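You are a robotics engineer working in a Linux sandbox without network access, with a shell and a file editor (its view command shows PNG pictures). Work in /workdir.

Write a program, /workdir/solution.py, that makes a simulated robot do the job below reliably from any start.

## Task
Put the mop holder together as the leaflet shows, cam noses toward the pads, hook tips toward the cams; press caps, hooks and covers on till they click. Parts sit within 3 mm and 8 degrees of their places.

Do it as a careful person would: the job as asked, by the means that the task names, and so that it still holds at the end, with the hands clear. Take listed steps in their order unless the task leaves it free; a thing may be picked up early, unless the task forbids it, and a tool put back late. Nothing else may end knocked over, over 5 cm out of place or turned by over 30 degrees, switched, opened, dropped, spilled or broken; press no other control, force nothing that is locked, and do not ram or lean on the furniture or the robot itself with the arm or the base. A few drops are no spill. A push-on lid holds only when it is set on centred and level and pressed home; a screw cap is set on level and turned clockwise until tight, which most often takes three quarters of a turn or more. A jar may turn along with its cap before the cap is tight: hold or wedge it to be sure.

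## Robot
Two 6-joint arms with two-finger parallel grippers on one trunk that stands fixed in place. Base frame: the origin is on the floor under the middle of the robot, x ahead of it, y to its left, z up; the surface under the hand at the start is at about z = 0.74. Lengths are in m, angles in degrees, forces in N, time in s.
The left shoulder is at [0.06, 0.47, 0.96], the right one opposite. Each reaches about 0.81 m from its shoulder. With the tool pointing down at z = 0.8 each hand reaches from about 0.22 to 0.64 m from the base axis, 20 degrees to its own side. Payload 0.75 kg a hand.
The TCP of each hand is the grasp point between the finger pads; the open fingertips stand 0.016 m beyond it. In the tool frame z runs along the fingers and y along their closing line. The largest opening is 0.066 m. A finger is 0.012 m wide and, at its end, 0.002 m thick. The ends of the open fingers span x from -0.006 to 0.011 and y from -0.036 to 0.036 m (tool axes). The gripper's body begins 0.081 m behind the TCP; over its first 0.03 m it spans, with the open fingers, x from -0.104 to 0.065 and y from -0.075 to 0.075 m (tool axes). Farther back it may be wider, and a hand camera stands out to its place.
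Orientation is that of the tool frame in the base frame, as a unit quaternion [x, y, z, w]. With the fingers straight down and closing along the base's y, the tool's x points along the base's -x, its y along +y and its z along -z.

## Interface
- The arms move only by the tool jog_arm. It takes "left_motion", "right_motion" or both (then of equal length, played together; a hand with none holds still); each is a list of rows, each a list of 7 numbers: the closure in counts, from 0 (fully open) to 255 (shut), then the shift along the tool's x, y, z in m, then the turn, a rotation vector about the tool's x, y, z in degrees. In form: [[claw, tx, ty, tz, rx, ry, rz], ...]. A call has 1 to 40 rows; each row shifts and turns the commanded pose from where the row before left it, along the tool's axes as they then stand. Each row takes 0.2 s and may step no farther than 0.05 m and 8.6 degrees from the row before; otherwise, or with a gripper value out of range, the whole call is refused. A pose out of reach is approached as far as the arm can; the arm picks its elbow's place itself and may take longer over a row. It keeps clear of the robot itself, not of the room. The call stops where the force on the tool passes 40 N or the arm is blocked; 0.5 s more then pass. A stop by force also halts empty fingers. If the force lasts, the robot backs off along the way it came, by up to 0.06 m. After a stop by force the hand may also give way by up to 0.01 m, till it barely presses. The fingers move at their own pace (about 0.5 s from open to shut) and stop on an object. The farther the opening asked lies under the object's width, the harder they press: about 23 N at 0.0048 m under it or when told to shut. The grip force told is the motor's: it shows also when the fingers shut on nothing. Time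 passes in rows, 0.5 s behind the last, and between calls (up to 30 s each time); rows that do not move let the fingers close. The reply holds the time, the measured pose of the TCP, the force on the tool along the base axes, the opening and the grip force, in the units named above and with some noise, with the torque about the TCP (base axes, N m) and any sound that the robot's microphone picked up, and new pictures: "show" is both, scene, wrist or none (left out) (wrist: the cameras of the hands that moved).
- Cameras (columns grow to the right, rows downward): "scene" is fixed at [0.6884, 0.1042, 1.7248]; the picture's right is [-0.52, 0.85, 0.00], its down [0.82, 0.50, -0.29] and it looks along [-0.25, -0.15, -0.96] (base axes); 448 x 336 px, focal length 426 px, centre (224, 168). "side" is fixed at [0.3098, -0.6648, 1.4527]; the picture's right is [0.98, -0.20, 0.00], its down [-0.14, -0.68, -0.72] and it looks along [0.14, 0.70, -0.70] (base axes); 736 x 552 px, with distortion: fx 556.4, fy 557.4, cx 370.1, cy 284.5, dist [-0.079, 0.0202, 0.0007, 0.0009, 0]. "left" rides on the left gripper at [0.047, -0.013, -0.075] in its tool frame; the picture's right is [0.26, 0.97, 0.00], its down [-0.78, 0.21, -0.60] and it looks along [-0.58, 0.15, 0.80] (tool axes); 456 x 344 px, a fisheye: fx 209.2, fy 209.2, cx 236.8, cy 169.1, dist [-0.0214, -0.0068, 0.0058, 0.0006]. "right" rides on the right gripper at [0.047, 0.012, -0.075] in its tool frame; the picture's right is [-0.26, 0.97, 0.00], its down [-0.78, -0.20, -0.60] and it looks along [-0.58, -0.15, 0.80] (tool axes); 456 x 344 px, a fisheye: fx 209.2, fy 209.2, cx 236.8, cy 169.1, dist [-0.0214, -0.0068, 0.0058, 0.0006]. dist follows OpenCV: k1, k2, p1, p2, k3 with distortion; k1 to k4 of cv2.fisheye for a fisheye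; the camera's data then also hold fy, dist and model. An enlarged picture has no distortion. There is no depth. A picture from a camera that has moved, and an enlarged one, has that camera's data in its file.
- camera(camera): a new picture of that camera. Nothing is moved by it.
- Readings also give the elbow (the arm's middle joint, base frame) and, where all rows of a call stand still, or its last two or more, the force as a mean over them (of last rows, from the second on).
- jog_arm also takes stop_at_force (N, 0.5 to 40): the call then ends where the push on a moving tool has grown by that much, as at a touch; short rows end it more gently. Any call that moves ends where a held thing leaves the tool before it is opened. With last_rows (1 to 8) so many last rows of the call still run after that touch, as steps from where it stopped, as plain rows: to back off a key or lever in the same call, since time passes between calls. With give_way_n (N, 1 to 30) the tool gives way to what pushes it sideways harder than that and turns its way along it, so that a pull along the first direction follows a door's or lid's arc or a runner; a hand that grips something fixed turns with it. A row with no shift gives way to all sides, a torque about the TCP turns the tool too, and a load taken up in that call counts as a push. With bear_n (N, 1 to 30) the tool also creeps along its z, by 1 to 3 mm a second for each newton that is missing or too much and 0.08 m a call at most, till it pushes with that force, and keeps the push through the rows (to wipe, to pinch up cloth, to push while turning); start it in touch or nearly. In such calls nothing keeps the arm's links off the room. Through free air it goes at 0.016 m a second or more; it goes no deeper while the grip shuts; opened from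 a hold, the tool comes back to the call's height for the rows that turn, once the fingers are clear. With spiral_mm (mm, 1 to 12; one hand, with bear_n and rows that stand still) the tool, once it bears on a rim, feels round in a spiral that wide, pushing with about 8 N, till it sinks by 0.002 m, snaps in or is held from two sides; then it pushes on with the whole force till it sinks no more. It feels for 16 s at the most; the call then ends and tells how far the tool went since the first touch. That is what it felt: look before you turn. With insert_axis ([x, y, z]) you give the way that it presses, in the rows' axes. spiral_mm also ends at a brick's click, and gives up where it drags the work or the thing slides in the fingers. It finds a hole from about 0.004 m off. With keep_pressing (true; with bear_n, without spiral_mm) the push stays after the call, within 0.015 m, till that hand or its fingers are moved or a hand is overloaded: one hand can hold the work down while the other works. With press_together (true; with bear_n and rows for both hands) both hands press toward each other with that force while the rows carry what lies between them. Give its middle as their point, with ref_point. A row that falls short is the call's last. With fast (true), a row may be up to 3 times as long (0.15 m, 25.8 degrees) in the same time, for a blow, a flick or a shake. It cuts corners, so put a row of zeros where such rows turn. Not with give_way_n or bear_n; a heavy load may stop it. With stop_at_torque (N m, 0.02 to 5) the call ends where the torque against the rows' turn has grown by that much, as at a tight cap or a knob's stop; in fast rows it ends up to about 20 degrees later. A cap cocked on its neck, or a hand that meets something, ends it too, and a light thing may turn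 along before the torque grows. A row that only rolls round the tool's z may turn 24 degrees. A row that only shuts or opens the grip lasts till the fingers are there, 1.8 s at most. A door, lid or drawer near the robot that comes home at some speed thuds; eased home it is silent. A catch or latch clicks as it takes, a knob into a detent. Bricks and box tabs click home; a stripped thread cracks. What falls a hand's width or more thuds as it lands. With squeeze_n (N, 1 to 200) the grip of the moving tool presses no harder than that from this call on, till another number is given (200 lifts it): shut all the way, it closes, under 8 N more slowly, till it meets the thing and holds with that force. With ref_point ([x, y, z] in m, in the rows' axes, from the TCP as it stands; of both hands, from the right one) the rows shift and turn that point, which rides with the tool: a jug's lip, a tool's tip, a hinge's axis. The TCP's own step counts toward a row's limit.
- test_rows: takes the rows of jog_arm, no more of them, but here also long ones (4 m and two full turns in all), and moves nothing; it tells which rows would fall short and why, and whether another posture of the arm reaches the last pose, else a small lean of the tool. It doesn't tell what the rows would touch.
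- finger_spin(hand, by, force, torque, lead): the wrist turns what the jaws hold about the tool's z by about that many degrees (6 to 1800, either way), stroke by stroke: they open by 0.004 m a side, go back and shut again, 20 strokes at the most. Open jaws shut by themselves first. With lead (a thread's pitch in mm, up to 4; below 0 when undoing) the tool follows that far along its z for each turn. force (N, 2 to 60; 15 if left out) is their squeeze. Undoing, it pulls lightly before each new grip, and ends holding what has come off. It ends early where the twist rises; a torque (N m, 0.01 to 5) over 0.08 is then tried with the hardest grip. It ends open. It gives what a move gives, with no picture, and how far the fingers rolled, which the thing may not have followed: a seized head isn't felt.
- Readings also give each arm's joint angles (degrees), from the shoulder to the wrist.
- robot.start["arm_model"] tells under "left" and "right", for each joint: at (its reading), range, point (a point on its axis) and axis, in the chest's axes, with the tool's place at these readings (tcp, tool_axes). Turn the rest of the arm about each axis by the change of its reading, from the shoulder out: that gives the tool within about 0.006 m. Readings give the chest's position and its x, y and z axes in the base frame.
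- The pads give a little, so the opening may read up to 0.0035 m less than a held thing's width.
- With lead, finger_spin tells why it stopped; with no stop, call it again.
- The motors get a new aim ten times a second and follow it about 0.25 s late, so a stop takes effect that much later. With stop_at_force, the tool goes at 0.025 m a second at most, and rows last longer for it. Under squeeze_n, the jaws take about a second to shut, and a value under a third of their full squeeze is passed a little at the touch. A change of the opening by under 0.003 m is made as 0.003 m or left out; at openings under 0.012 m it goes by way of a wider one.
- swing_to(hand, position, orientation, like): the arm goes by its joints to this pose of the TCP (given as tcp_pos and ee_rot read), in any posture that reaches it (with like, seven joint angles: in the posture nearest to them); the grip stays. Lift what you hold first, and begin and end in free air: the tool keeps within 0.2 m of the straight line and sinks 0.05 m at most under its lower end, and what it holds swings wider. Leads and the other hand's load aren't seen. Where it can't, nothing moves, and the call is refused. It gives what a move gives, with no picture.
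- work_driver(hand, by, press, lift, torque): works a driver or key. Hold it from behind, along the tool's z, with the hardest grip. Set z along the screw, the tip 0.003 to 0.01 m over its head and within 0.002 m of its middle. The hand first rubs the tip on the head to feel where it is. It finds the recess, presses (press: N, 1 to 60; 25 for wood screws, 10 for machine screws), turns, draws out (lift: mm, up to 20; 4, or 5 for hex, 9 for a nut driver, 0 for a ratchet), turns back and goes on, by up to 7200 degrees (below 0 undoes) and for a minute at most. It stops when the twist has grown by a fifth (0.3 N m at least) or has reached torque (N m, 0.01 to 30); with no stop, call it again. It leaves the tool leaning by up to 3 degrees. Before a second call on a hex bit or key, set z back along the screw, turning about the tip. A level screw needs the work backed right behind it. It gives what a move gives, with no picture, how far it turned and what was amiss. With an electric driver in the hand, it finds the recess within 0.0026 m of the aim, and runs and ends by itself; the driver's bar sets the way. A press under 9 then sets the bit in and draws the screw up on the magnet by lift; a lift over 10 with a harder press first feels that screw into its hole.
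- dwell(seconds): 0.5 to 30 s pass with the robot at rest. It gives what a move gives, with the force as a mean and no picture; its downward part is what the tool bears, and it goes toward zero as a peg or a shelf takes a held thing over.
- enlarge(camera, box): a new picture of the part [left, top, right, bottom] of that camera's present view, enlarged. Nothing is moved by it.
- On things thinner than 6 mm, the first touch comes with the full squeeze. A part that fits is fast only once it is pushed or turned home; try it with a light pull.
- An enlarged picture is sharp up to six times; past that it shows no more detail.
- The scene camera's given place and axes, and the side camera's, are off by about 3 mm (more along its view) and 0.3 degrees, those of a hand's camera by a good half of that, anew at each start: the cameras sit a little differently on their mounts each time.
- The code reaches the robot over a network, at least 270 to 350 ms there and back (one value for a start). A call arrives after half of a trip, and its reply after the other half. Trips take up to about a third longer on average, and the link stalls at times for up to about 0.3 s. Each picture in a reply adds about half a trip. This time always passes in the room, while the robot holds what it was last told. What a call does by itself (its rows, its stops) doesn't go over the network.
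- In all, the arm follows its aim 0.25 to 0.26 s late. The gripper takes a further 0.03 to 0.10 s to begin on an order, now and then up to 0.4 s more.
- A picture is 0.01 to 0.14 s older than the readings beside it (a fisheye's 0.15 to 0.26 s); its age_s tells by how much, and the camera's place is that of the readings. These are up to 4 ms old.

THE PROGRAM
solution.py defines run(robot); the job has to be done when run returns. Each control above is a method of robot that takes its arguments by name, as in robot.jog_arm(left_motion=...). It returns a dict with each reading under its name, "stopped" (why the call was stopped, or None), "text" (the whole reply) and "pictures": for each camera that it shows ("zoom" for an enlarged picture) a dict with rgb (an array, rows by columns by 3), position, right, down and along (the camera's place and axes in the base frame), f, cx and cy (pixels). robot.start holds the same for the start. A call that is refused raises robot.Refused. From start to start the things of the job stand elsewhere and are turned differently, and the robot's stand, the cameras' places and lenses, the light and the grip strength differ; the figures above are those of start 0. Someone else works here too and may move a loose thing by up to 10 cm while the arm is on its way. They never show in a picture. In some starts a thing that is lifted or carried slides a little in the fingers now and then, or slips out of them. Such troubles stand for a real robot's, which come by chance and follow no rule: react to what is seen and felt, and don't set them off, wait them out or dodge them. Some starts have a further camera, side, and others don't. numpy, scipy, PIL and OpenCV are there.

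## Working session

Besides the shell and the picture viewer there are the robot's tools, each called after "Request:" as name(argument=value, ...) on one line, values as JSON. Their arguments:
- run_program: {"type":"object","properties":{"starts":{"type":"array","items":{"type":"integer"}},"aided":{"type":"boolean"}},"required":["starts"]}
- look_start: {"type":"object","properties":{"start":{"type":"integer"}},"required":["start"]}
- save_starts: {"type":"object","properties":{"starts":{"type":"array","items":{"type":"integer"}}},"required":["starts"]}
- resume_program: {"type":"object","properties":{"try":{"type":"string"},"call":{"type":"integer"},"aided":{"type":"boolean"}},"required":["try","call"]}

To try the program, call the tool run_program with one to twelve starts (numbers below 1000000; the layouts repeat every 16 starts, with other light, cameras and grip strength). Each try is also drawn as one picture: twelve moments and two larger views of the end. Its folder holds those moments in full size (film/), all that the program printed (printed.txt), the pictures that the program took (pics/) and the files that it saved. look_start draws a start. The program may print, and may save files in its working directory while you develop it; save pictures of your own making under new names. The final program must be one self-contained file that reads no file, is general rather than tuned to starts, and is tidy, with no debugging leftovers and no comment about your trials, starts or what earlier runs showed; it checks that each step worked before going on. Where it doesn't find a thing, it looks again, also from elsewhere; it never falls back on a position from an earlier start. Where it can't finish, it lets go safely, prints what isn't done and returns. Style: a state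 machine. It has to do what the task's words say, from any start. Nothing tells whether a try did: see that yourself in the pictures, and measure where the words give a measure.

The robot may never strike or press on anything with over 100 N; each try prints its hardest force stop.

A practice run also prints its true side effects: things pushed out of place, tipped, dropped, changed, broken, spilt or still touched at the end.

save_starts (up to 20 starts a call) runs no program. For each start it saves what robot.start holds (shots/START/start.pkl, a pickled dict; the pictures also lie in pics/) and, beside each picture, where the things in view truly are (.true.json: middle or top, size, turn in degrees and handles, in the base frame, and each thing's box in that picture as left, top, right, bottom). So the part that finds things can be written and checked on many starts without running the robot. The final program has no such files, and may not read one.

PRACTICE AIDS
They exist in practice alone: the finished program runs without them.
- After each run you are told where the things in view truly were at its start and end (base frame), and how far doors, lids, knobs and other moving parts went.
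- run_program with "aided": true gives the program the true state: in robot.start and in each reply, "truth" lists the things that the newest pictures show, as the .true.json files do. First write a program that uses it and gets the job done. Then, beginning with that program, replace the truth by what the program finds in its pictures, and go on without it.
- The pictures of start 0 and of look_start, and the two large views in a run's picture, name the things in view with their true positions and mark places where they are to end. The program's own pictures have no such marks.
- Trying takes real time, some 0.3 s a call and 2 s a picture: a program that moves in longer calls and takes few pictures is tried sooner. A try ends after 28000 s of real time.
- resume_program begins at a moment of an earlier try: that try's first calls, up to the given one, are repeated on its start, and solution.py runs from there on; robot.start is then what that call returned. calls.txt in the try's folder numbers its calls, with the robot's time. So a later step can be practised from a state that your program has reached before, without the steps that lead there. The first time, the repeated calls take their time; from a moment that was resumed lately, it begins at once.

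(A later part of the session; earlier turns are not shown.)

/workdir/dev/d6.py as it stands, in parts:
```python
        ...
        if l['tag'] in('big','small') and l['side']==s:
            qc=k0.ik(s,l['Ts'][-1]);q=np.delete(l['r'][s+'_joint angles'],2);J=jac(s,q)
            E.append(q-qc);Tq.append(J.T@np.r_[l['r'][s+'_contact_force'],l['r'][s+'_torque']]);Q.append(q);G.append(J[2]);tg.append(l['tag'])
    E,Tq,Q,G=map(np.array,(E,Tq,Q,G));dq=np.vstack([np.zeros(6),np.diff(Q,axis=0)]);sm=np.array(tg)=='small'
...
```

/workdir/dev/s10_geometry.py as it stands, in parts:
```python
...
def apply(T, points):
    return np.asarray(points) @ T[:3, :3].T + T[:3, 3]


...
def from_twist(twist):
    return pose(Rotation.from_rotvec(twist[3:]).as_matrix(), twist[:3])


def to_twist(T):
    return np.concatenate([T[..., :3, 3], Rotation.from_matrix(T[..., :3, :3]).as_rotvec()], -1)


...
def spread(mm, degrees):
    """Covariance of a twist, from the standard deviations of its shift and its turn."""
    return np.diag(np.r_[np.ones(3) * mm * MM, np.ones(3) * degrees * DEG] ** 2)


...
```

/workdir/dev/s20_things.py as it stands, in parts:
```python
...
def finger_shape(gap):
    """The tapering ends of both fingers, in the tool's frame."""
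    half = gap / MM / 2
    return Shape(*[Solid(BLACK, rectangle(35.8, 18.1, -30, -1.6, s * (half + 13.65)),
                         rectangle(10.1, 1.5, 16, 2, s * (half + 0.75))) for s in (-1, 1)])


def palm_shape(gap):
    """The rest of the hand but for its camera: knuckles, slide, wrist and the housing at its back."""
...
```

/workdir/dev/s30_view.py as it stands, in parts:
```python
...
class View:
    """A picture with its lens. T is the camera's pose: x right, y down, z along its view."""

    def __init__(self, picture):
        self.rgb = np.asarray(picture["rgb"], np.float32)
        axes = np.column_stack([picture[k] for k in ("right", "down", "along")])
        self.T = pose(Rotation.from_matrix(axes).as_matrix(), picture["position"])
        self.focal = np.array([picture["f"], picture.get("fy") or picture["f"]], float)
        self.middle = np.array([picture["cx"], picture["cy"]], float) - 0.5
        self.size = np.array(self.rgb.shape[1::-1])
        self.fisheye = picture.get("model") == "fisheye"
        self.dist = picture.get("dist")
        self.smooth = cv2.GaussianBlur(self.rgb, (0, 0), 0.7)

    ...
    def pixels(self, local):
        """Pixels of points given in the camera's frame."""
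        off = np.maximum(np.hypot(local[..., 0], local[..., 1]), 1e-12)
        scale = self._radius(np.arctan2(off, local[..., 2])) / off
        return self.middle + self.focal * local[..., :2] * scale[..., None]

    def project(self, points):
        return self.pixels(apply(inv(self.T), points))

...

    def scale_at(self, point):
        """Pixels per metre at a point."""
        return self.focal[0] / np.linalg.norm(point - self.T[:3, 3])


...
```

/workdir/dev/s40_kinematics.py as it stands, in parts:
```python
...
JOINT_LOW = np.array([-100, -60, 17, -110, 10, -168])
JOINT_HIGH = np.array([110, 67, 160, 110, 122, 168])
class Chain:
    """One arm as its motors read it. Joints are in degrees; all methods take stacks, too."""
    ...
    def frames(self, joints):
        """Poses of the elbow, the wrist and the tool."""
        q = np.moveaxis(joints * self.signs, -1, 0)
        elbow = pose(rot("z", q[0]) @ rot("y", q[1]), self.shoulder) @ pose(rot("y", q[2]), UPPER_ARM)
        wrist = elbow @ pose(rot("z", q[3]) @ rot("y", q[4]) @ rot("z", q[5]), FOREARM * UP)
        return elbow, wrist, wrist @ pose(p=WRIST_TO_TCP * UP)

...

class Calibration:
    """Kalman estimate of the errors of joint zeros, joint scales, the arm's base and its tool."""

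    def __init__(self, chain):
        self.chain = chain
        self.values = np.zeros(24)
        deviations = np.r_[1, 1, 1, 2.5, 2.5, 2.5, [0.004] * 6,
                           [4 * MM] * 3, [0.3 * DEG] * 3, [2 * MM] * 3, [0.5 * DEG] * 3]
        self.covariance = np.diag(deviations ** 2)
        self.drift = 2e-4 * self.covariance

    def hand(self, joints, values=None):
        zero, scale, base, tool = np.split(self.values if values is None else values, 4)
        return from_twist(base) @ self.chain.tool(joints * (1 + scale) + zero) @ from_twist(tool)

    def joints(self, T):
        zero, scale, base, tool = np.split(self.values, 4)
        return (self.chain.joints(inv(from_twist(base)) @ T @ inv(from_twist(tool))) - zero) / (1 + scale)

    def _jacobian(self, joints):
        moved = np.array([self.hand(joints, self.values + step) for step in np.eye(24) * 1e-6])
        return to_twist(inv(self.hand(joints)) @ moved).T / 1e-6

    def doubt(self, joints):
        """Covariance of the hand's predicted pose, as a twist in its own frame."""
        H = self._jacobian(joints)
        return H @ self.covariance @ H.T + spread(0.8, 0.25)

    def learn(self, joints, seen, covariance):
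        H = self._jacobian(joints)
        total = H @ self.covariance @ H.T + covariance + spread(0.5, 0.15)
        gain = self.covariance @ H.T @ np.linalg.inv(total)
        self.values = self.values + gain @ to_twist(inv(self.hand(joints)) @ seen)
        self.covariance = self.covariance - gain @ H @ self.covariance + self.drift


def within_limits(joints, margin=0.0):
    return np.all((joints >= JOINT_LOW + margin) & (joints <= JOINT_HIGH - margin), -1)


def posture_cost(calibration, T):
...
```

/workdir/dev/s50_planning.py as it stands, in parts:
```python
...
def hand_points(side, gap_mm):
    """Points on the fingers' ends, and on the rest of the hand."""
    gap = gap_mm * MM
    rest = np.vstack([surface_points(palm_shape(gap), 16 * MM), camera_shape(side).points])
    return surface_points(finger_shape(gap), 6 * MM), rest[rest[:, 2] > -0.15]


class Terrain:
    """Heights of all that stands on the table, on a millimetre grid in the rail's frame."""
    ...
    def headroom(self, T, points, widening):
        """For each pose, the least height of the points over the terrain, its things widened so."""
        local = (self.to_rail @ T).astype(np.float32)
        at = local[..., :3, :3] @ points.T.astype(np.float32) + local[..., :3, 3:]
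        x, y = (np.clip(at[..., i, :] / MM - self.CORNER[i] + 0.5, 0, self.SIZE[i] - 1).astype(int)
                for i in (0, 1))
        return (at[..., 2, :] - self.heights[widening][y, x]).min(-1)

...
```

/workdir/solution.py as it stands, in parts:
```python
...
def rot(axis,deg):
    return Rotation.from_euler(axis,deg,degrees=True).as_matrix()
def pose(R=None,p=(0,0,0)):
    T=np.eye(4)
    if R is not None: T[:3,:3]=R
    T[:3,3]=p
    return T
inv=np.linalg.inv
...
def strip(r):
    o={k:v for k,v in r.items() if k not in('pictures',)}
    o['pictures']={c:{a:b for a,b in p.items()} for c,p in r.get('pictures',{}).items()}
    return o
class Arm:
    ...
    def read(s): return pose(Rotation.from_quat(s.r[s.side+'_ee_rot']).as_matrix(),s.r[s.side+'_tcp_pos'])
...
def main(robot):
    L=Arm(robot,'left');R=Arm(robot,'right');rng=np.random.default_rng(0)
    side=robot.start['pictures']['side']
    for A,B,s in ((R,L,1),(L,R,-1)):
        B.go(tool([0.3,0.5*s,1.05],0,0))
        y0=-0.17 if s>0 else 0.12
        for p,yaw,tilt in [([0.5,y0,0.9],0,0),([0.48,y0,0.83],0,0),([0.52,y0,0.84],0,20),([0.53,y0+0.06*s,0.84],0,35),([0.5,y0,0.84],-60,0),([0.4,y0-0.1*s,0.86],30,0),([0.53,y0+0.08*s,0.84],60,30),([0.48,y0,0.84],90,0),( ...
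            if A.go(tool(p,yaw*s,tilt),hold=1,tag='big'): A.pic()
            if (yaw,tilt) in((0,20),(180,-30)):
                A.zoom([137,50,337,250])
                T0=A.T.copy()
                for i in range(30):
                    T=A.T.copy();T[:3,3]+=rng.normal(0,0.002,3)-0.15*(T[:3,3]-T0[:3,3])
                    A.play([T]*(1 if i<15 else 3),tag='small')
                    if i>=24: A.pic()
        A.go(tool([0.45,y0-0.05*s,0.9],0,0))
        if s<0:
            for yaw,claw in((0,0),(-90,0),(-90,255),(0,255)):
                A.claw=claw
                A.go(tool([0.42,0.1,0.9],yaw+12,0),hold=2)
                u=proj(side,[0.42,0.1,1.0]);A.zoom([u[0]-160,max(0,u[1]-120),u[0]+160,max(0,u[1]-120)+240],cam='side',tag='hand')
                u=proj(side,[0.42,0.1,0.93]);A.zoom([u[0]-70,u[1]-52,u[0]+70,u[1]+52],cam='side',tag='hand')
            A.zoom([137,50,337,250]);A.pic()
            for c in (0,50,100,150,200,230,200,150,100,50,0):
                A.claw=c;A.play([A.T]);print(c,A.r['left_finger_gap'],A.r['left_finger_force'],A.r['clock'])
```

View /tmp/m.png

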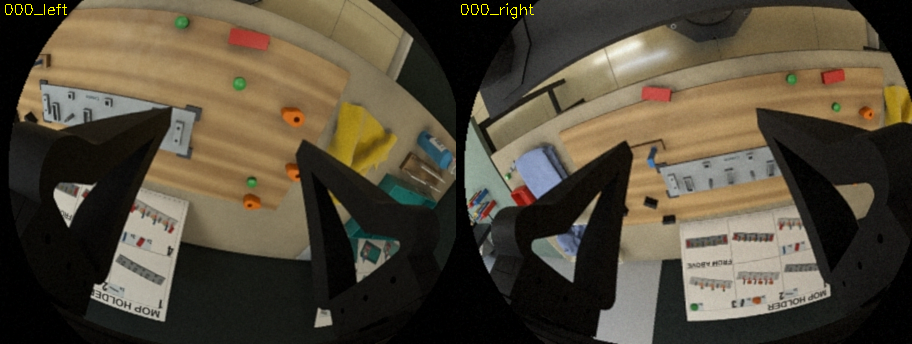

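```bash
cd /workdir/dev; df -h /workdir | tail -1
python3 - <<'E'
import re
s=open('s40_kinematics.py').read()
a=s.index('class Calibration'); b=s.index('def within_limits')
s=s[:a]+'''class Calibration:
    """Kalman estimate of the errors of joint zeros, joint scales, the arm's base and its tool."""

    def __init__(self, chain):
        self.chain = chain
        self.values = np.zeros(24)
        deviations = np.r_[1, 1, 1, 2.5, 2.5, 2.5, [0.004] * 6,
                           [5 * MM] * 3, [0.4 * DEG] * 3, [2 * MM] * 3, [0.5 * DEG] * 3]
        self.covariance = np.diag(deviations ** 2)

    def hand(self, joints, values=None):
        zero, scale, base, tool = np.split(self.values if values is None else values, 4)
        return from_twist(base) @ self.chain.tool(joints * (1 + scale) + zero) @ from_twist(tool)

    def joints(self, T):
        zero, scale, base, tool = np.split(self.values, 4)
        return (self.chain.joints(inv(from_twist(base)) @ T @ inv(from_twist(tool))) - zero) / (1 + scale)

    def _jacobian(self, joints):
        moved = np.array([self.hand(joints, self.values + step) for step in np.eye(24) * 1e-6])
        return to_twist(inv(self.hand(joints)) @ moved).T / 1e-6

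    def doubt(self, joints):
        """Covariance of the hand's predicted pose, as a twist in its own frame."""
        H = self._jacobian(joints)
        return H @ self.covariance @ H.T

    def loosen(self, base=0.0, tool=0.0):
        self.covariance[12:18, 12:18] += base
        self.covariance[18:, 18:] += tool

    def learn(self, joints, seen, covariance):
        H = self._jacobian(joints)
        gain = self.covariance @ H.T @ np.linalg.inv(H @ self.covariance @ H.T + covariance)
        self.values = self.values + gain @ to_twist(inv(self.hand(joints)) @ seen)
        self.covariance = self.covariance - gain @ H @ self.covariance
        self.covariance = (self.covariance + self.covariance.T) / 2


'''+s[b:]
open('s40_kinematics.py','w').write(s)
E
cat > s60_arm.py <<'E'


# ---------------------------------------------------------------------------
# Moving an arm. Its joints are springs with friction: each trails its aim by a
# dead band, which is taken up beforehand, and the readings close the loop.
# ---------------------------------------------------------------------------

STIFFNESS = np.array([43, 265, 227, 78, 37, 10.4]) * DEG   # N m for each degree of trailing
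ROW_SHIFT, ROW_TURN, MOST_ROWS = 30 * MM, 8.0 * DEG, 40


class Interrupted(Exception):
    """A move was stopped: the arm met something, or the part left the fingers."""


class Arm:
    def __init__(self, robot, side):
        self.robot, self.side = robot, side
        start = robot.start
        self.chain = Chain(side, np.add(start["chest position"], start["arm_model"][side]["point"][1]).round(3))
        self.calibration = Calibration(self.chain)
        self._read(start)
        self.aim = self.joints.copy()
        self.play = np.zeros(6)   # how far each aim leads within its dead band, from -1 to 1
        self.claw = 0
        self.clicks = 0
        self.lens = View(start["pictures"][side])
        self.mount = inv(self.chain.tool(self.joints)) @ self.lens.T
        self.white = np.ones(3)

    def _read(self, reply):
        def reading(name):
            return np.array(reply[f"{self.side}_{name}"], float)

        self.gap, self.force = float(reading("finger_gap")), reading("contact_force")
        joints = np.delete(reading("joint angles"), 2)
        tcp = self.chain.tool(joints)[:3, 3]
        J = (self.chain.tool(joints + np.eye(6) * 1e-3)[:, :3, 3] - tcp).T / 1e-3
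        self.joints = joints + J.T @ np.linalg.solve(J @ J.T + np.eye(3) * 1e-5, reading("tcp_pos") - tcp)

    @property
    def hand(self):
        return self.calibration.hand(self.joints)

    def bodies(self):
        return [(finger_shape(self.gap), self.hand), (palm_shape(self.gap), self.hand)]

    def jacobian(self, point):
        """Shift of a point that rides with the hand, and the hand's turn, for a degree of each joint."""
        moved = self.calibration.hand(self.joints + np.eye(6) * 1e-3) @ inv(self.hand)
        return to_twist(pose(p=-point) @ moved @ pose(p=point)).T / 1e-3

    def dead_band(self):
        wrist = self.chain.frames(self.joints)[1]
        reach = np.linalg.norm(wrist[:2, 3] - self.chain.shoulder[:2])
        return np.array([0.17, 1.6 * reach, 0.48, 0.11, 0.19, 0.17])

    def send(self, aims, shift=ROW_SHIFT, **options):
        """Leads the motors' aim through these joint angles."""
        path, before = [self.aim], self.joints
        for aim in aims:
            step = to_twist(inv(self.chain.tool(path[-1])) @ self.chain.tool(aim))
            count = 1 + int(max(np.linalg.norm(step[:3]) / shift, np.linalg.norm(step[3:]) / ROW_TURN))
            path.extend(np.linspace(path[-1], aim, count + 1)[1:])
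        tools = self.chain.tool(np.array(path))
        steps = to_twist(inv(tools[:-1]) @ tools[1:]) / np.repeat([1, DEG], 3)
        rows = [[self.claw, *step] for step in steps.tolist()]
        self.aim = path[-1]
        for first in range(0, len(rows), MOST_ROWS):
            reply = self.robot.jog_arm(**{f"{self.side}_motion": rows[first:first + MOST_ROWS]}, **options)
            self._read(reply)
            self.clicks += "click" in reply["text"]
            if reply["stopped"]:
                self.aim, self.play = self.joints.copy(), np.zeros(6)
                raise Interrupted(reply["stopped"])
        band = self.dead_band()
        for change in np.diff(path, axis=0):
            self.play = np.clip(self.play + change / band, -1, 1)
        if len(aims) == 1:
            moved = self.joints - before
            self.play = np.where(np.abs(moved) > 0.14, np.sign(moved), self.play)

    def lead(self, offsets):
        """Aims that take the joints through these offsets from where they are."""
        aims, play, last = [], self.play, np.zeros(6)
        for offset in offsets:
            moving = np.abs(offset - last) > 0.05
            play, last = np.where(moving, np.sign(offset - last), play), np.where(moving, offset, last)
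            aims.append(self.aim + last + 0.85 * self.dead_band() * (play - self.play))
        return aims

    def joints_for(self, hands, like):
        joints = like + (self.calibration.joints(hands) - like + 180) % 360 - 180
        return np.clip(joints, JOINT_LOW - 2, JOINT_HIGH + 2)

    def follow(self, path, shift=ROW_SHIFT):
        """Goes through these joint angles in free air."""
        self.aim = self.joints + self.play * self.dead_band()
        self.send(self.lead(path - self.joints), shift)

    def line_to(self, target, shift=15 * MM):
        """Goes straight to a hand pose nearby."""
        start = self.hand
        twist = to_twist(inv(start) @ target)
        shares = np.linspace(0, 1, 2 + int(np.linalg.norm(twist[:3]) / shift))[1:]
        hands = np.array([start @ from_twist(share * twist) for share in shares])
        self.follow(self.joints_for(hands, self.joints))

    def settle(self, target, point, tolerance, tries=5):
        """Nudges the hand till the point that is to be here with it is within the tolerance, sideways.

        Joints that would have to turn back through a wide dead band are left alone where others will do.
        """
        scale = np.r_[tolerance, tolerance, 4 * tolerance, [1.2 * DEG] * 3]
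        for _ in range(tries):
            error = to_twist(pose(p=-point) @ target @ inv(self.hand) @ pose(p=point)) / scale
            if np.linalg.norm(error[:2]) < 1 and np.abs(error).max() < 1:
                break
            J, band, choices = self.jacobian(point) / scale[:, None], self.dead_band(), []
            for used in itertools.product((0, 1), repeat=6):
                part = J * used
                nudge = np.linalg.solve(part.T @ part + 0.01 * np.eye(6), part.T @ error)
                unsure = (0.03 + 0.15 * band * np.abs(np.sign(nudge) - self.play)) * used
                choices.append((np.sum((error - J @ nudge) ** 2) + np.sum((J * unsure) ** 2), nudge))
            nudge = min(choices, key=lambda choice: choice[0])[1]
            if np.abs(nudge).max() <= 0.05:
                break
            self.follow(self.joints + nudge[None])

    def travel(self, target, terrain, load=None, clearance=22 * MM):
        """Goes to a hand pose over all that stands between. load holds points of what the hand carries."""
        start = self.hand
        shares = np.linspace(0, 1, 25)[:, None]
        between = self.joints + shares * (self.joints_for(target, np.zeros(6)) - self.joints)
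        hands = self.calibration.hand(between)
        hands[:, :3, 3] = start[:3, 3] + shares * (target[:3, 3] - start[:3, 3])
        points = np.vstack([*hand_points(self.side, int(self.gap / MM)), *([] if load is None else [load])])
        room = terrain.headroom(hands, points, terrain.WIDENINGS[-1])
        needed = hands[:, 2, 3] + np.maximum(clearance - room, 0)
        hands[:, 2, 3] = np.minimum(np.maximum.accumulate(needed), np.maximum.accumulate(needed[::-1])[::-1])
        for _ in range(3):
            padded = np.pad(hands[:, 2, 3], 1, "edge")
            hands[:, 2, 3] = np.maximum(padded[1:-1], (padded[:-2] + padded[2:]) / 2)
        if hands[0, 2, 3] > start[2, 3] + 3 * MM:
            self.line_to(hands[0])
        steps = to_twist(inv(hands[:-1]) @ hands[1:]) / np.repeat([ROW_SHIFT, ROW_TURN], 3)
        stride = int(np.clip(0.9 / np.linalg.norm(steps, axis=1).mean(), 1, 4))
        self.follow(self.joints_for(hands, between)[stride::stride])
        self.line_to(target)
        self.calibration.loosen(tool=spread(0.6, 0.2))

    def set_gap(self, gap, **options):
        self.claw = int(round(255 * (1 - gap / MAX_GAP)))
        self.send([self.aim], **options)

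    def look(self, point=None, half=100):
        """A picture from the hand's camera: all of it, or so many pixels round a point, enlarged."""
        camera = self.hand @ self.mount
        if point is None:
            picture = self.robot.camera(camera=self.side)["pictures"][self.side]
        else:
            box = self.lens.box(self.lens.pixels(apply(inv(camera), point)), half)
            picture = self.robot.enlarge(camera=self.side, box=box)["pictures"]["zoom"]
        view = View(picture, self.white)
        view.T = camera
        return view
E
python3 - <<'E'
s=open('/workdir/dev/s30_view.py').read()
s=s.replace('''    def __init__(self, picture):
        self.rgb = np.asarray(picture["rgb"], np.float32)''','''    def __init__(self, picture, white=1.0):
        self.rgb = (np.asarray(picture["rgb"]) * white).astype(np.float32)''')
s=s.replace('''    def scale_at(self, point):''','''    def box(self, pixel, half):
        """A box within the picture that reaches about half pixels each way from this one."""
        half = np.minimum(half, self.size // 2)
        middle = np.clip(pixel, half, self.size - half)
        return [int(round(value)) for value in (*(middle - half), *(middle + half))]

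    def scale_at(self, point):''')
open('/workdir/dev/s30_view.py','w').write(s)
E
cat > rec.py <<'E'


# ---- development recorder ----
import pickle as _pickle, time as _time, traceback as _tb
_LOG = []
_STATE = dict(call=0, pic=0, clock=0.0, truth=None)
def note(tag, **kw):
    import copy
    _LOG.append(dict(tag=tag, call=_STATE['call'], **copy.deepcopy(kw)))
class _Recorder:
    def __init__(s, robot):
        s._r = robot; s.start = robot.start; s.Refused = robot.Refused
        _LOG.append(dict(tag='start', call=0, r=s._strip(robot.start)))
    def _strip(s, r):
        o = {k: v for k, v in r.items() if k != 'pictures'}
        o['pictures'] = {c: {a: (b if a != 'rgb' else cv2.imencode('.webp', np.ascontiguousarray(b), [cv2.IMWRITE_WEBP_QUALITY, 101])[1] if False else cv2.imencode('.png', np.ascontiguousarray(b))[1]) for a, b in p.items()} for c, p in (r.get('pictures') or {}).items()}
        return o
    def __getattr__(s, name):
        f = getattr(s._r, name)
        def g(**kw):
            r = f(**kw); _STATE['call'] += 1; _STATE['clock'] = r.get('clock', _STATE['clock'])
            if r.get('truth'): _STATE['truth'] = r['truth']
            _LOG.append(dict(tag='call', call=_STATE['call'], name=name, kw=kw, r=s._strip(r)))
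            return r
        return g
_run = run
def run(robot):
    try: _run(_Recorder(robot))
    except Exception: _tb.print_exc(); print(_tb.format_exc())
    finally: _pickle.dump(_LOG, open('log.pkl', 'wb'))
E
cat > e6.py <<'E'

def run(robot):
    th=robot.start['truth']; th=th['things'] if isinstance(th,dict) else th
    c=[t for t in th if t['name']=='holder rail'][0]['centre']
    rail=pose(rot('z',-90),(c[0],c[1],0.749)); ter=Terrain(rail,[])
    arms=[Arm(robot,'left'),Arm(robot,'right')]
    for arm,s in zip(arms,(1,-1)):
        arm.travel(arm.chain.tool(np.array([-15,-12,95,0,95,-15.])),ter)
    for cam in ('scene','side'):
        if cam in robot.start['pictures']:
            v=View(robot.camera(camera=cam)['pictures'][cam])
            px=v.project(apply(rail,RAIL.points))
            robot.enlarge(camera=cam,box=v.box(px.mean(0),np.ptp(px,axis=0)/2+12))
    for arm,s in zip(arms,(1,-1)):
        for k,(x,lean) in enumerate(((310,0),(130,8))):
            p=apply(rail,np.array([-s*x,-140,300])*MM)
            T=pose(rot('x',-s*lean)@rot('z',-s*12)@rot('y',180),p)
            print(arm.side,arm.chain.joints(T).round())
            arm.travel(T,ter); print((to_twist(inv(T)@arm.hand)*1000).round())
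            note('lookout',side=arm.side,joints=arm.joints,rail=rail,gap=arm.gap,mount=arm.mount)
            arm.look()
            arm.look(apply(rail,np.array([-s*(x-10),-60,0])*MM),95)
        arm.set_gap(0.025)
        note('fingers',side=arm.side,joints=arm.joints,rail=rail,gap=arm.gap,mount=arm.mount)
        arm.look(apply(arm.hand,PINCH),80)
        arm.travel(arm.chain.tool(np.array([-15,-12,95,0,95,-15.])),ter)
E
cat s[0-9]*_*.py e6.py rec.py > ../solution.py; python3 -c "
from lib import *
print(Chain('left',np.array([0.06,0.47,0.96])).tool(np.array([-15,-12,95,0,95,-15.])))"; grep -o '"name": "[a-z ]*"' ../shots/1/pics/000_scene.true.json | sort | uniq -c
```

```text
/dev/vda        252G  1.5G   80G   2% /
[[-1.   -0.    0.03  0.35]
 [ 0.    1.    0.01  0.55]
 [-0.03  0.01 -1.    1.1 ]
 [ 0.    0.    0.    1.  ]]
      3 "name": "cam cap"
      3 "name": "grip cam"
      3 "name": "grip pad"
      1 "name": "holder rail"
      1 "name": "mop holder work board"
      2 "name": "screw cover"
      3 "name": "tool hook"
```

Request:
run_program(starts=[16,17,18,19,20,24,25,26,27,28], aided=true)

```text
start 16: the program ran to its end; ended at 51 s after 32 calls; force stops 0; side effects: none; picture: runs/006_start16/film.png
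truly, at the start (base frame, m): grip cam middle [0.485, 0.183, 0.761], turned -45.0 degrees; grip pad middle [0.59, -0.184, 0.763], turned -173.0 degrees; grip cam middle [0.401, 0.224, 0.761], turned -130.0 degrees; grip pad middle [0.596, -0.283, 0.763], turned 92.0 degrees; grip cam middle [0.467, 0.245, 0.761], turned 149.0 degrees; grip pad middle [0.407, -0.172, 0.763], turned 36.0 degrees; cam cap middle [0.557, 0.243, 0.756], turned -50.0 degrees; cam cap middle [0.62, 0.232, 0.756], turned -45.0 degrees; cam cap middle [0.587, 0.059, 0.756], turned -146.0 degrees; tool hook middle [0.42, -0.235, 0.782], turned -90.0 degrees; tool hook middle [0.42, -0.295, 0.782], turned -90.0 degrees; tool hook middle [0.42, -0.355, 0.782], turned -90.0 degrees; screw cover middle [0.379, 0.32, 0.756], turned 97.0 degrees; screw cover middle [0.369, -0.245, 0.756], turned 12.0 degrees; mop holder work board middle [0.485, -0.055, 0.751], turned -90.0 degrees; holder rail middle [0.515, -0.055, 0.769], turned -90.0 degrees
truly, at the end (base frame, m): grip cam middle [0.485, 0.183, 0.761], turned -45.0 degrees; grip pad middle [0.59, -0.184, 0.763], turned -173.0 degrees; grip cam middle [0.401, 0.224, 0.761], turned -130.0 degrees; grip pad middle [0.596, -0.283, 0.763], turned 92.0 degrees; grip cam middle [0.467, 0.245, 0.761], turned 149.0 degrees; grip pad middle [0.407, -0.172, 0.763], turned 36.0 degrees; cam cap middle [0.557, 0.243, 0.756], turned -50.0 degrees; cam cap middle [0.62, 0.232, 0.756], turned -45.0 degrees; cam cap middle [0.587, 0.059, 0.756], turned -146.0 degrees; tool hook middle [0.42, -0.235, 0.782], turned -90.0 degrees; tool hook middle [0.42, -0.295, 0.782], turned -90.0 degrees; tool hook middle [0.42, -0.355, 0.782], turned -90.0 degrees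; screw cover middle [0.379, 0.32, 0.756], turned 97.0 degrees; screw cover middle [0.369, -0.245, 0.756], turned 12.0 degrees; glass spray bottle middle [0.336, 0.655, 0.816], turned -78.0 degrees; folded blue t-shirt middle [0.43, -0.61, 0.771], turned -89.0 degrees
left [34.  4. 87. -0. 89. 22.]
[-0.  1. -1. -3.  4. -3.]
left [49. 27. 55.  5. 93. 38.]
[-1.  1.  2.  2. -1. -7.]
right [18. -5. 98. -0. 87.  6.]
[-1.  0. -1. -2. -6.  0.]
right [39.  9. 81.  6. 85. 27.]
[-2. -1.  2. -0.  5.  6.]

start 17: the program ran to its end; ended at 52 s after 32 calls; force stops 0; side effects: none; picture: runs/006_start17/film.png
truly, at the start (base frame, m): grip cam middle [0.529, 0.347, 0.761], turned -100.0 degrees; grip pad middle [0.574, -0.393, 0.763], turned -84.0 degrees; grip cam middle [0.423, 0.29, 0.761], turned -90.0 degrees; grip pad middle [0.565, -0.302, 0.763], turned 143.0 degrees; grip cam middle [0.635, 0.294, 0.761], turned 94.0 degrees; grip pad middle [0.639, -0.276, 0.763], turned 179.0 degrees; cam cap middle [0.401, 0.19, 0.756], turned 46.0 degrees; cam cap middle [0.585, 0.276, 0.756], turned 12.0 degrees; cam cap middle [0.326, 0.076, 0.756], turned 40.0 degrees; tool hook middle [0.42, -0.235, 0.782], turned -90.0 degrees; tool hook middle [0.42, -0.295, 0.782], turned -90.0 degrees; tool hook middle [0.42, -0.355, 0.782], turned -90.0 degrees; screw cover middle [0.327, 0.181, 0.756], turned 7.0 degrees; screw cover middle [0.303, -0.194, 0.754], turned -23.0 degrees; mop holder work board middle [0.485, -0.055, 0.751], turned -90.0 degrees; holder rail middle [0.515, -0.055, 0.769], turned -90.0 degrees
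truly, at the end (base frame, m): grip cam middle [0.529, 0.347, 0.761], turned -100.0 degrees; grip pad middle [0.574, -0.393, 0.763], turned -84.0 degrees; grip cam middle [0.423, 0.29, 0.761], turned -90.0 degrees; grip pad middle [0.565, -0.302, 0.763], turned 143.0 degrees; grip cam middle [0.635, 0.294, 0.761], turned 94.0 degrees; grip pad middle [0.639, -0.276, 0.763], turned 179.0 degrees; cam cap middle [0.401, 0.19, 0.756], turned 46.0 degrees; cam cap middle [0.585, 0.276, 0.756], turned 12.0 degrees; cam cap middle [0.326, 0.076, 0.756], turned 40.0 degrees; tool hook middle [0.42, -0.235, 0.782], turned -90.0 degrees; tool hook middle [0.42, -0.295, 0.782], turned -90.0 degrees; tool hook middle [0.42, -0.355, 0.782], turned -90.0 degrees; screw cover middle [0.327, 0.181, 0.756], turned 7.0 degrees; screw cover middle [0.303, -0.194, 0.754], turned -23.0 degrees; glass spray bottle middle [0.336, 0.655, 0.816], turned -78.0 degrees; folded blue t-shirt middle [0.43, -0.61, 0.771], turned -89.0 degrees
left [34.  4. 87. -0. 89. 22.]
[-2.  0. -1. -7. -6.  3.]
left [49. 27. 55.  5. 93. 38.]
[-1. -0. -1. -0. -2. -1.]
right [18. -5. 98. -0. 87.  6.]
[-2. -1.  0.  8. -2.  6.]
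right [39.  9. 81.  6. 85. 27.]
[-2.  0. -0. -1.  1.  0.]

start 18: the program ran to its end; ended at 0 s after 0 calls; force stops 0; side effects: none; picture: runs/006_start18/film.png
truly, at the start (base frame, m): grip cam middle [0.494, 0.343, 0.761], turned 153.0 degrees; grip pad middle [0.64, -0.01, 0.763], turned 28.0 degrees; grip cam middle [0.506, 0.184, 0.761], turned -55.0 degrees; grip pad middle [0.381, -0.259, 0.763], turned 55.0 degrees; grip cam middle [0.669, 0.243, 0.761], turned 121.0 degrees; grip pad middle [0.551, -0.29, 0.763], turned 95.0 degrees; cam cap middle [0.592, 0.21, 0.756], turned -29.0 degrees; cam cap middle [0.608, 0.357, 0.756], turned 41.0 degrees; cam cap middle [0.441, 0.305, 0.756], turned -122.0 degrees; tool hook middle [0.47, -0.235, 0.782], turned -90.0 degrees; tool hook middle [0.47, -0.295, 0.782], turned -90.0 degrees; tool hook middle [0.47, -0.355, 0.782], turned -90.0 degrees; screw cover middle [0.689, 0.18, 0.756], turned 78.0 degrees; screw cover middle [0.439, -0.126, 0.756], turned 119.0 degrees; glass spray bottle middle [0.386, 0.655, 0.816], turned -78.0 degrees; pink sponge middle [0.382, 0.76, 0.77], turned -94.0 degrees
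truly, at the end (base frame, m): grip cam middle [0.494, 0.343, 0.761], turned 153.0 degrees; grip pad middle [0.64, -0.01, 0.763], turned 28.0 degrees; grip cam middle [0.506, 0.184, 0.761], turned -55.0 degrees; grip pad middle [0.381, -0.259, 0.763], turned 55.0 degrees; grip cam middle [0.669, 0.243, 0.761], turned 121.0 degrees; grip pad middle [0.551, -0.29, 0.763], turned 95.0 degrees; cam cap middle [0.592, 0.21, 0.756], turned -29.0 degrees; cam cap middle [0.608, 0.357, 0.756], turned 41.0 degrees; cam cap middle [0.441, 0.305, 0.756], turned -122.0 degrees; tool hook middle [0.47, -0.235, 0.782], turned -90.0 degrees; tool hook middle [0.47, -0.295, 0.782], turned -90.0 degrees; tool hook middle [0.47, -0.355, 0.782], turned -90.0 degrees; screw cover middle [0.689, 0.18, 0.756], turned 78.0 degrees; screw cover middle [0.439, -0.126, 0.756], turned 119.0 degrees; glass spray bottle middle [0.386, 0.655, 0.816], turned -78.0 degrees; pink sponge middle [0.382, 0.76, 0.77], turned -94.0 degrees
Traceback (most recent call last):
  File "solution.py", line 1060, in run
    try: _run(_Recorder(robot))
         ~~~~^^^^^^^^^^^^^^^^^^
  File "solution.py", line 1010, in run
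    c=[t for t in th if t['name']=='holder rail'][0]['centre']
      ~~~~~~~~~~~~~~~~~~~~~~~~~~~~~~~~~~~~~~~~~~~^^^
IndexError: list index out of range
Traceback (most recent call last):
  File "solution.py", line 1060, in run
    try: _run(_Recorder(robot))
         ~~~~^^^^^^^^^^^^^^^^^^
  File "solution.py", line 1010, in run
    c=[t for t in th if t['name']=='holder rail'][0]['centre']
      ~~~~~~~~~~~~~~~~~~~~~~~~~~~~~~~~~~~~~~~~~~~^^^
IndexError: list index out of range

start 19: the program ran to its end; ended at 55 s after 34 calls; force stops 0; side effects: none; picture: runs/006_start19/film.png
truly, at the start (base frame, m): grip cam middle [0.543, 0.337, 0.761], turned 152.0 degrees; grip pad middle [0.595, -0.009, 0.763], turned 72.0 degrees; grip cam middle [0.621, 0.419, 0.761], turned -23.0 degrees; grip pad middle [0.374, -0.041, 0.763], turned -161.0 degrees; grip cam middle [0.629, 0.354, 0.761], turned -140.0 degrees; grip pad middle [0.617, -0.214, 0.763], turned 21.0 degrees; cam cap middle [0.485, 0.432, 0.756], turned 77.0 degrees; cam cap middle [0.48, 0.336, 0.756], turned -85.0 degrees; cam cap middle [0.375, 0.472, 0.756], turned -89.0 degrees; tool hook middle [0.42, -0.085, 0.782], turned -90.0 degrees; tool hook middle [0.42, -0.145, 0.782], turned -90.0 degrees; tool hook middle [0.42, -0.205, 0.782], turned -90.0 degrees; screw cover middle [0.329, 0.185, 0.756], turned 46.0 degrees; screw cover middle [0.319, -0.003, 0.756], turned 15.0 degrees; mop holder work board middle [0.485, 0.095, 0.751], turned -90.0 degrees; holder rail middle [0.515, 0.095, 0.769], turned -90.0 degrees
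truly, at the end (base frame, m): grip cam middle [0.543, 0.337, 0.761], turned 152.0 degrees; grip pad middle [0.595, -0.009, 0.763], turned 72.0 degrees; grip cam middle [0.621, 0.419, 0.761], turned -23.0 degrees; grip pad middle [0.374, -0.041, 0.763], turned -161.0 degrees; grip cam middle [0.629, 0.354, 0.761], turned -140.0 degrees; grip pad middle [0.617, -0.214, 0.763], turned 21.0 degrees; cam cap middle [0.485, 0.432, 0.756], turned 77.0 degrees; cam cap middle [0.48, 0.336, 0.756], turned -85.0 degrees; cam cap middle [0.375, 0.472, 0.756], turned -89.0 degrees; tool hook middle [0.42, -0.085, 0.782], turned -90.0 degrees; tool hook middle [0.42, -0.145, 0.782], turned -90.0 degrees; tool hook middle [0.42, -0.205, 0.782], turned -90.0 degrees; screw cover middle [0.329, 0.185, 0.756], turned 46.0 degrees; screw cover middle [0.319, -0.003, 0.756], turned 15.0 degrees; folded blue t-shirt middle [0.43, -0.46, 0.771], turned -89.0 degrees; security tag middle [0.345, -0.608, 0.751], turned -65.0 degrees
left [ 12.  -7. 100.   0.  87.  -0.]
[ 1.  0.  0. -0.  3.  2.]
left [35.  4. 87.  7. 84. 22.]
[-0.  1.  2.  0.  7. -0.]
right [39.  9. 81. -0. 90. 27.]
[-1. -0.  0.  3.  0. -5.]
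right [52. 36. 38.  5. 99. 41.]
[-2. -1.  2.  1.  5.  3.]

start 20: the program ran to its end; ended at 55 s after 33 calls; force stops 0; side effects: none; picture: runs/006_start20/film.png
truly, at the start (base frame, m): grip cam middle [0.6, 0.213, 0.761], turned -171.0 degrees; grip pad middle [0.534, -0.356, 0.763], turned -126.0 degrees; grip cam middle [0.519, 0.333, 0.761], turned -101.0 degrees; grip pad middle [0.421, -0.372, 0.763], turned 167.0 degrees; grip cam middle [0.452, 0.289, 0.761], turned 34.0 degrees; grip pad middle [0.462, -0.16, 0.763], turned -173.0 degrees; cam cap middle [0.675, 0.272, 0.756], turned -2.0 degrees; cam cap middle [0.658, 0.32, 0.756], turned -176.0 degrees; cam cap middle [0.643, 0.171, 0.756], turned -101.0 degrees; tool hook middle [0.47, -0.235, 0.782], turned -90.0 degrees; tool hook middle [0.47, -0.295, 0.782], turned -90.0 degrees; tool hook middle [0.47, -0.355, 0.782], turned -90.0 degrees; screw cover middle [0.358, 0.043, 0.756], turned 126.0 degrees; screw cover middle [0.455, -0.111, 0.756], turned 95.0 degrees; mop holder work board middle [0.535, -0.055, 0.751], turned -90.0 degrees; holder rail middle [0.565, -0.055, 0.769], turned -90.0 degrees
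truly, at the end (base frame, m): grip cam middle [0.6, 0.213, 0.761], turned -171.0 degrees; grip pad middle [0.534, -0.356, 0.763], turned -126.0 degrees; grip cam middle [0.519, 0.333, 0.761], turned -101.0 degrees; grip pad middle [0.421, -0.372, 0.763], turned 167.0 degrees; grip cam middle [0.452, 0.289, 0.761], turned 34.0 degrees; grip pad middle [0.462, -0.16, 0.763], turned -173.0 degrees; cam cap middle [0.675, 0.272, 0.756], turned -2.0 degrees; cam cap middle [0.658, 0.32, 0.756], turned -176.0 degrees; cam cap middle [0.643, 0.171, 0.756], turned -101.0 degrees; tool hook middle [0.47, -0.235, 0.782], turned -90.0 degrees; tool hook middle [0.47, -0.295, 0.782], turned -90.0 degrees; tool hook middle [0.47, -0.355, 0.782], turned -90.0 degrees; screw cover middle [0.358, 0.043, 0.756], turned 126.0 degrees; screw cover middle [0.455, -0.111, 0.756], turned 95.0 degrees; glass spray bottle middle [0.386, 0.655, 0.816], turned -78.0 degrees; folded blue t-shirt middle [0.48, -0.61, 0.771], turned -89.0 degrees
left [30. 13. 76. -0. 92. 18.]
[-2.  2.  1.  0.  4. -3.]
left [ 45.  38.  36.   6. 101.  35.]
[-1.  1.  2. -2. -1. -5.]
right [16.  4. 87. -0. 89.  4.]
[ 0.  0. -1. -2. -1.  5.]
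right [35. 18. 69.  7. 89. 23.]
[-0. -0.  3. -0.  7. -2.]

start 24: the program ran to its end; ended at 54 s after 32 calls; force stops 0; side effects: none; picture: runs/006_start24/film.png
truly, at the start (base frame, m): grip cam middle [0.519, 0.303, 0.761], turned 48.0 degrees; grip pad middle [0.588, -0.079, 0.763], turned 28.0 degrees; grip cam middle [0.64, 0.25, 0.761], turned 30.0 degrees; grip pad middle [0.29, -0.235, 0.751], turned 137.0 degrees; grip cam middle [0.591, 0.182, 0.761], turned -51.0 degrees; grip pad middle [0.348, -0.347, 0.763], turned 43.0 degrees; cam cap middle [0.627, 0.326, 0.756], turned 83.0 degrees; cam cap middle [0.529, 0.225, 0.756], turned -21.0 degrees; cam cap middle [0.333, 0.038, 0.756], turned -97.0 degrees; tool hook middle [0.42, -0.235, 0.782], turned -90.0 degrees; tool hook middle [0.42, -0.295, 0.782], turned -90.0 degrees; tool hook middle [0.42, -0.355, 0.782], turned -90.0 degrees; screw cover middle [0.479, 0.179, 0.756], turned -71.0 degrees; screw cover middle [0.331, -0.096, 0.756], turned 155.0 degrees; mop holder work board middle [0.485, -0.055, 0.751], turned -90.0 degrees; holder rail middle [0.515, -0.055, 0.769], turned -90.0 degrees
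truly, at the end (base frame, m): grip cam middle [0.519, 0.303, 0.761], turned 48.0 degrees; grip pad middle [0.588, -0.079, 0.763], turned 28.0 degrees; grip cam middle [0.64, 0.25, 0.761], turned 30.0 degrees; grip pad middle [0.29, -0.235, 0.751], turned 137.0 degrees; grip cam middle [0.591, 0.182, 0.761], turned -51.0 degrees; grip pad middle [0.348, -0.347, 0.763], turned 43.0 degrees; cam cap middle [0.627, 0.326, 0.756], turned 83.0 degrees; cam cap middle [0.529, 0.225, 0.756], turned -21.0 degrees; cam cap middle [0.333, 0.038, 0.756], turned -97.0 degrees; tool hook middle [0.42, -0.235, 0.782], turned -90.0 degrees; tool hook middle [0.42, -0.295, 0.782], turned -90.0 degrees; tool hook middle [0.42, -0.355, 0.782], turned -90.0 degrees; screw cover middle [0.479, 0.179, 0.756], turned -71.0 degrees; screw cover middle [0.331, -0.096, 0.756], turned 155.0 degrees; glass spray bottle middle [0.336, 0.655, 0.816], turned -78.0 degrees; folded blue t-shirt middle [0.43, -0.61, 0.771], turned -89.0 degrees
left [34.  4. 87. -0. 89. 22.]
[-1.  2.  1. -2.  4. -1.]
left [49. 27. 55.  5. 93. 38.]
[-2. -0. -2.  3. -5.  0.]
right [18. -5. 98. -0. 87.  6.]
[-1. -1.  0.  2.  0.  1.]
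right [39.  9. 81.  6. 85. 27.]
[-2.  0. -1. -3. -3.  3.]

start 25: the program ran to its end; ended at 48 s after 33 calls; force stops 0; side effects: none; picture: runs/006_start25/film.png
truly, at the start (base frame, m): grip cam middle [0.567, 0.411, 0.761], turned 126.0 degrees; grip pad middle [0.412, -0.362, 0.763], turned 85.0 degrees; grip cam middle [0.5, 0.447, 0.761], turned 177.0 degrees; grip pad middle [0.325, -0.189, 0.763], turned -147.0 degrees; grip cam middle [0.544, 0.352, 0.761], turned 177.0 degrees; grip pad middle [0.324, -0.14, 0.763], turned 68.0 degrees; cam cap middle [0.404, 0.427, 0.756], turned -175.0 degrees; cam cap middle [0.4, 0.285, 0.756], turned -113.0 degrees; cam cap middle [0.29, 0.25, 0.756], turned -141.0 degrees; tool hook middle [0.37, -0.135, 0.782], turned -90.0 degrees; tool hook middle [0.37, -0.195, 0.782], turned -90.0 degrees; tool hook middle [0.37, -0.255, 0.782], turned -90.0 degrees; screw cover middle [0.351, 0.203, 0.756], turned 27.0 degrees; screw cover middle [0.563, -0.164, 0.756], turned -117.0 degrees; mop holder work board middle [0.435, 0.045, 0.751], turned -90.0 degrees; holder rail middle [0.465, 0.045, 0.769], turned -90.0 degrees
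truly, at the end (base frame, m): grip cam middle [0.567, 0.411, 0.761], turned 126.0 degrees; grip pad middle [0.412, -0.362, 0.763], turned 85.0 degrees; grip cam middle [0.5, 0.447, 0.761], turned 177.0 degrees; grip pad middle [0.325, -0.189, 0.763], turned -147.0 degrees; grip cam middle [0.544, 0.352, 0.761], turned 177.0 degrees; grip pad middle [0.324, -0.14, 0.763], turned 68.0 degrees; cam cap middle [0.404, 0.427, 0.756], turned -175.0 degrees; cam cap middle [0.4, 0.285, 0.756], turned -113.0 degrees; cam cap middle [0.29, 0.25, 0.756], turned -141.0 degrees; tool hook middle [0.37, -0.135, 0.782], turned -90.0 degrees; tool hook middle [0.37, -0.195, 0.782], turned -90.0 degrees; tool hook middle [0.37, -0.255, 0.782], turned -90.0 degrees; screw cover middle [0.351, 0.203, 0.756], turned 27.0 degrees; screw cover middle [0.563, -0.164, 0.756], turned -117.0 degrees; folded blue t-shirt middle [0.38, -0.51, 0.771], turned -89.0 degrees; folded blue t-shirt middle [0.39, -0.505, 0.75], turned -91.0 degrees
left [ 23. -13. 106.  -0.  87.  11.]
[ 0. -0.  1. -5. -1.  2.]
left [45.  3. 89.  6. 83. 33.]
[-1. -1. -1.  3. -6. -2.]
right [38. -5. 97. -0. 87. 26.]
[-0. -0.  1.  3. -1.  3.]
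right [53. 17. 69.  5. 87. 41.]
[-2. -0.  0. -2.  1.  5.]

start 26: the program ran to its end; ended at 53 s after 33 calls; force stops 0; side effects: none; picture: runs/006_start26/film.png
truly, at the start (base frame, m): grip cam middle [0.654, 0.288, 0.761], turned 150.0 degrees; grip pad middle [0.373, -0.165, 0.763], turned -144.0 degrees; grip cam middle [0.493, 0.347, 0.761], turned 135.0 degrees; grip pad middle [0.392, -0.334, 0.763], turned -108.0 degrees; grip cam middle [0.534, 0.181, 0.761], turned -52.0 degrees; grip pad middle [0.43, -0.17, 0.763], turned -17.0 degrees; cam cap middle [0.599, 0.26, 0.756], turned 23.0 degrees; cam cap middle [0.639, 0.337, 0.756], turned 14.0 degrees; cam cap middle [0.352, 0.072, 0.752], turned 44.0 degrees; tool hook middle [0.47, -0.235, 0.782], turned -90.0 degrees; tool hook middle [0.47, -0.295, 0.782], turned -90.0 degrees; tool hook middle [0.47, -0.355, 0.782], turned -90.0 degrees; screw cover middle [0.416, 0.124, 0.756], turned -30.0 degrees; screw cover middle [0.4, 0.017, 0.756], turned -163.0 degrees; mop holder work board middle [0.535, -0.055, 0.751], turned -90.0 degrees; holder rail middle [0.565, -0.055, 0.769], turned -90.0 degrees
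truly, at the end (base frame, m): grip cam middle [0.654, 0.288, 0.761], turned 150.0 degrees; grip pad middle [0.373, -0.165, 0.763], turned -144.0 degrees; grip cam middle [0.493, 0.347, 0.761], turned 135.0 degrees; grip pad middle [0.392, -0.334, 0.763], turned -108.0 degrees; grip cam middle [0.534, 0.181, 0.761], turned -52.0 degrees; grip pad middle [0.43, -0.17, 0.763], turned -17.0 degrees; cam cap middle [0.599, 0.26, 0.756], turned 23.0 degrees; cam cap middle [0.639, 0.337, 0.756], turned 14.0 degrees; cam cap middle [0.352, 0.072, 0.752], turned 44.0 degrees; tool hook middle [0.47, -0.235, 0.782], turned -90.0 degrees; tool hook middle [0.47, -0.295, 0.782], turned -90.0 degrees; tool hook middle [0.47, -0.355, 0.782], turned -90.0 degrees; screw cover middle [0.416, 0.124, 0.756], turned -30.0 degrees; screw cover middle [0.4, 0.017, 0.756], turned -163.0 degrees; glass spray bottle middle [0.386, 0.655, 0.816], turned -78.0 degrees; folded blue t-shirt middle [0.48, -0.61, 0.771], turned -89.0 degrees
left [30. 13. 76. -0. 92. 18.]
[-1.  0.  3. -4.  5. -0.]
left [ 45.  38.  36.   6. 101.  35.]
[-1.  1.  4. -1.  5. -9.]
right [16.  4. 87. -0. 89.  4.]
[-2. -0.  1.  3. -2.  0.]
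right [35. 18. 69.  7. 89. 23.]
[ 0. -0.  1.  1.  1. -2.]

start 27: the program ran to its end; ended at 54 s after 33 calls; force stops 0; side effects: none; picture: runs/006_start27/film.png
truly, at the start (base frame, m): grip cam middle [0.407, 0.308, 0.761], turned -90.0 degrees; grip pad middle [0.615, -0.233, 0.763], turned -106.0 degrees; grip cam middle [0.626, 0.251, 0.761], turned -131.0 degrees; grip pad middle [0.613, -0.398, 0.763], turned -14.0 degrees; grip cam middle [0.45, 0.24, 0.761], turned 56.0 degrees; grip pad middle [0.283, -0.17, 0.746], turned 153.0 degrees; cam cap middle [0.521, 0.239, 0.756], turned -19.0 degrees; cam cap middle [0.634, 0.184, 0.756], turned -19.0 degrees; cam cap middle [0.618, 0.125, 0.756], turned 34.0 degrees; tool hook middle [0.42, -0.235, 0.782], turned -90.0 degrees; tool hook middle [0.42, -0.295, 0.782], turned -90.0 degrees; tool hook middle [0.42, -0.355, 0.782], turned -90.0 degrees; screw cover middle [0.324, 0.088, 0.756], turned -67.0 degrees; screw cover middle [0.359, 0.0, 0.756], turned -25.0 degrees; mop holder work board middle [0.485, -0.055, 0.751], turned -90.0 degrees; holder rail middle [0.515, -0.055, 0.769], turned -90.0 degrees
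truly, at the end (base frame, m): grip cam middle [0.407, 0.308, 0.761], turned -90.0 degrees; grip pad middle [0.615, -0.233, 0.763], turned -106.0 degrees; grip cam middle [0.626, 0.251, 0.761], turned -131.0 degrees; grip pad middle [0.613, -0.398, 0.763], turned -14.0 degrees; grip cam middle [0.45, 0.24, 0.761], turned 56.0 degrees; grip pad middle [0.283, -0.17, 0.746], turned 153.0 degrees; cam cap middle [0.521, 0.239, 0.756], turned -19.0 degrees; cam cap middle [0.634, 0.184, 0.756], turned -19.0 degrees; cam cap middle [0.618, 0.125, 0.756], turned 34.0 degrees; tool hook middle [0.42, -0.235, 0.782], turned -90.0 degrees; tool hook middle [0.42, -0.295, 0.782], turned -90.0 degrees; tool hook middle [0.42, -0.355, 0.782], turned -90.0 degrees; screw cover middle [0.324, 0.088, 0.756], turned -67.0 degrees; screw cover middle [0.359, 0.0, 0.756], turned -25.0 degrees; glass spray bottle middle [0.336, 0.655, 0.816], turned -78.0 degrees; folded blue t-shirt middle [0.43, -0.61, 0.771], turned -89.0 degrees
left [34.  4. 87. -0. 89. 22.]
[-1. -1. -1. -5.  2.  5.]
left [49. 27. 55.  5. 93. 38.]
[-2.  1.  2. -1.  6. -3.]
right [18. -5. 98. -0. 87.  6.]
[-1. -0.  1. -3.  3. -1.]
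right [39.  9. 81.  6. 85. 27.]
[-2. -0.  1. -0. -2.  5.]

start 28: the program ran to its end; ended at 52 s after 33 calls; force stops 0; side effects: none; picture: runs/006_start28/film.png
truly, at the start (base frame, m): grip cam middle [0.563, 0.237, 0.761], turned 75.0 degrees; grip pad middle [0.408, -0.518, 0.763], turned -110.0 degrees; grip cam middle [0.44, 0.22, 0.761], turned 152.0 degrees; grip pad middle [0.546, -0.265, 0.763], turned -23.0 degrees; grip cam middle [0.541, 0.151, 0.761], turned -21.0 degrees; grip pad middle [0.421, -0.394, 0.763], turned 68.0 degrees; cam cap middle [0.35, 0.287, 0.756], turned 144.0 degrees; cam cap middle [0.417, 0.16, 0.756], turned -45.0 degrees; cam cap middle [0.27, 0.092, 0.756], turned 129.0 degrees; tool hook middle [0.37, -0.285, 0.782], turned -90.0 degrees; tool hook middle [0.37, -0.345, 0.782], turned -90.0 degrees; tool hook middle [0.37, -0.405, 0.782], turned -90.0 degrees; screw cover middle [0.314, 0.214, 0.756], turned 58.0 degrees; screw cover middle [0.578, -0.052, 0.756], turned -15.0 degrees; mop holder work board middle [0.435, -0.105, 0.751], turned -90.0 degrees; holder rail middle [0.465, -0.105, 0.769], turned -90.0 degrees
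truly, at the end (base frame, m): grip cam middle [0.563, 0.237, 0.761], turned 75.0 degrees; grip pad middle [0.408, -0.518, 0.763], turned -110.0 degrees; grip cam middle [0.44, 0.22, 0.761], turned 152.0 degrees; grip pad middle [0.546, -0.265, 0.763], turned -23.0 degrees; grip cam middle [0.541, 0.151, 0.761], turned -21.0 degrees; grip pad middle [0.421, -0.394, 0.763], turned 68.0 degrees; cam cap middle [0.35, 0.287, 0.756], turned 144.0 degrees; cam cap middle [0.417, 0.16, 0.756], turned -45.0 degrees; cam cap middle [0.27, 0.092, 0.756], turned 129.0 degrees; tool hook middle [0.37, -0.285, 0.782], turned -90.0 degrees; tool hook middle [0.37, -0.345, 0.782], turned -90.0 degrees; tool hook middle [0.37, -0.405, 0.782], turned -90.0 degrees; screw cover middle [0.314, 0.214, 0.756], turned 58.0 degrees; screw cover middle [0.578, -0.052, 0.756], turned -15.0 degrees; glass spray bottle middle [0.286, 0.605, 0.816], turned -78.0 degrees; folded blue t-shirt middle [0.38, -0.66, 0.771], turned -89.0 degrees
left [45.  3. 89. -0. 89. 33.]
[-0. -0. -0. -1.  1.  7.]
left [58. 29. 50.  4. 94. 46.]
[-1.  1.  3. -0.  7.  3.]
right [ 12. -17. 110.   0.  87.  -0.]
[-1.  1. -0.  3.  1. -1.]
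right [38. -4. 98.  6. 82. 25.]
[-1.  0. -0.  4. -3.  0.]
```

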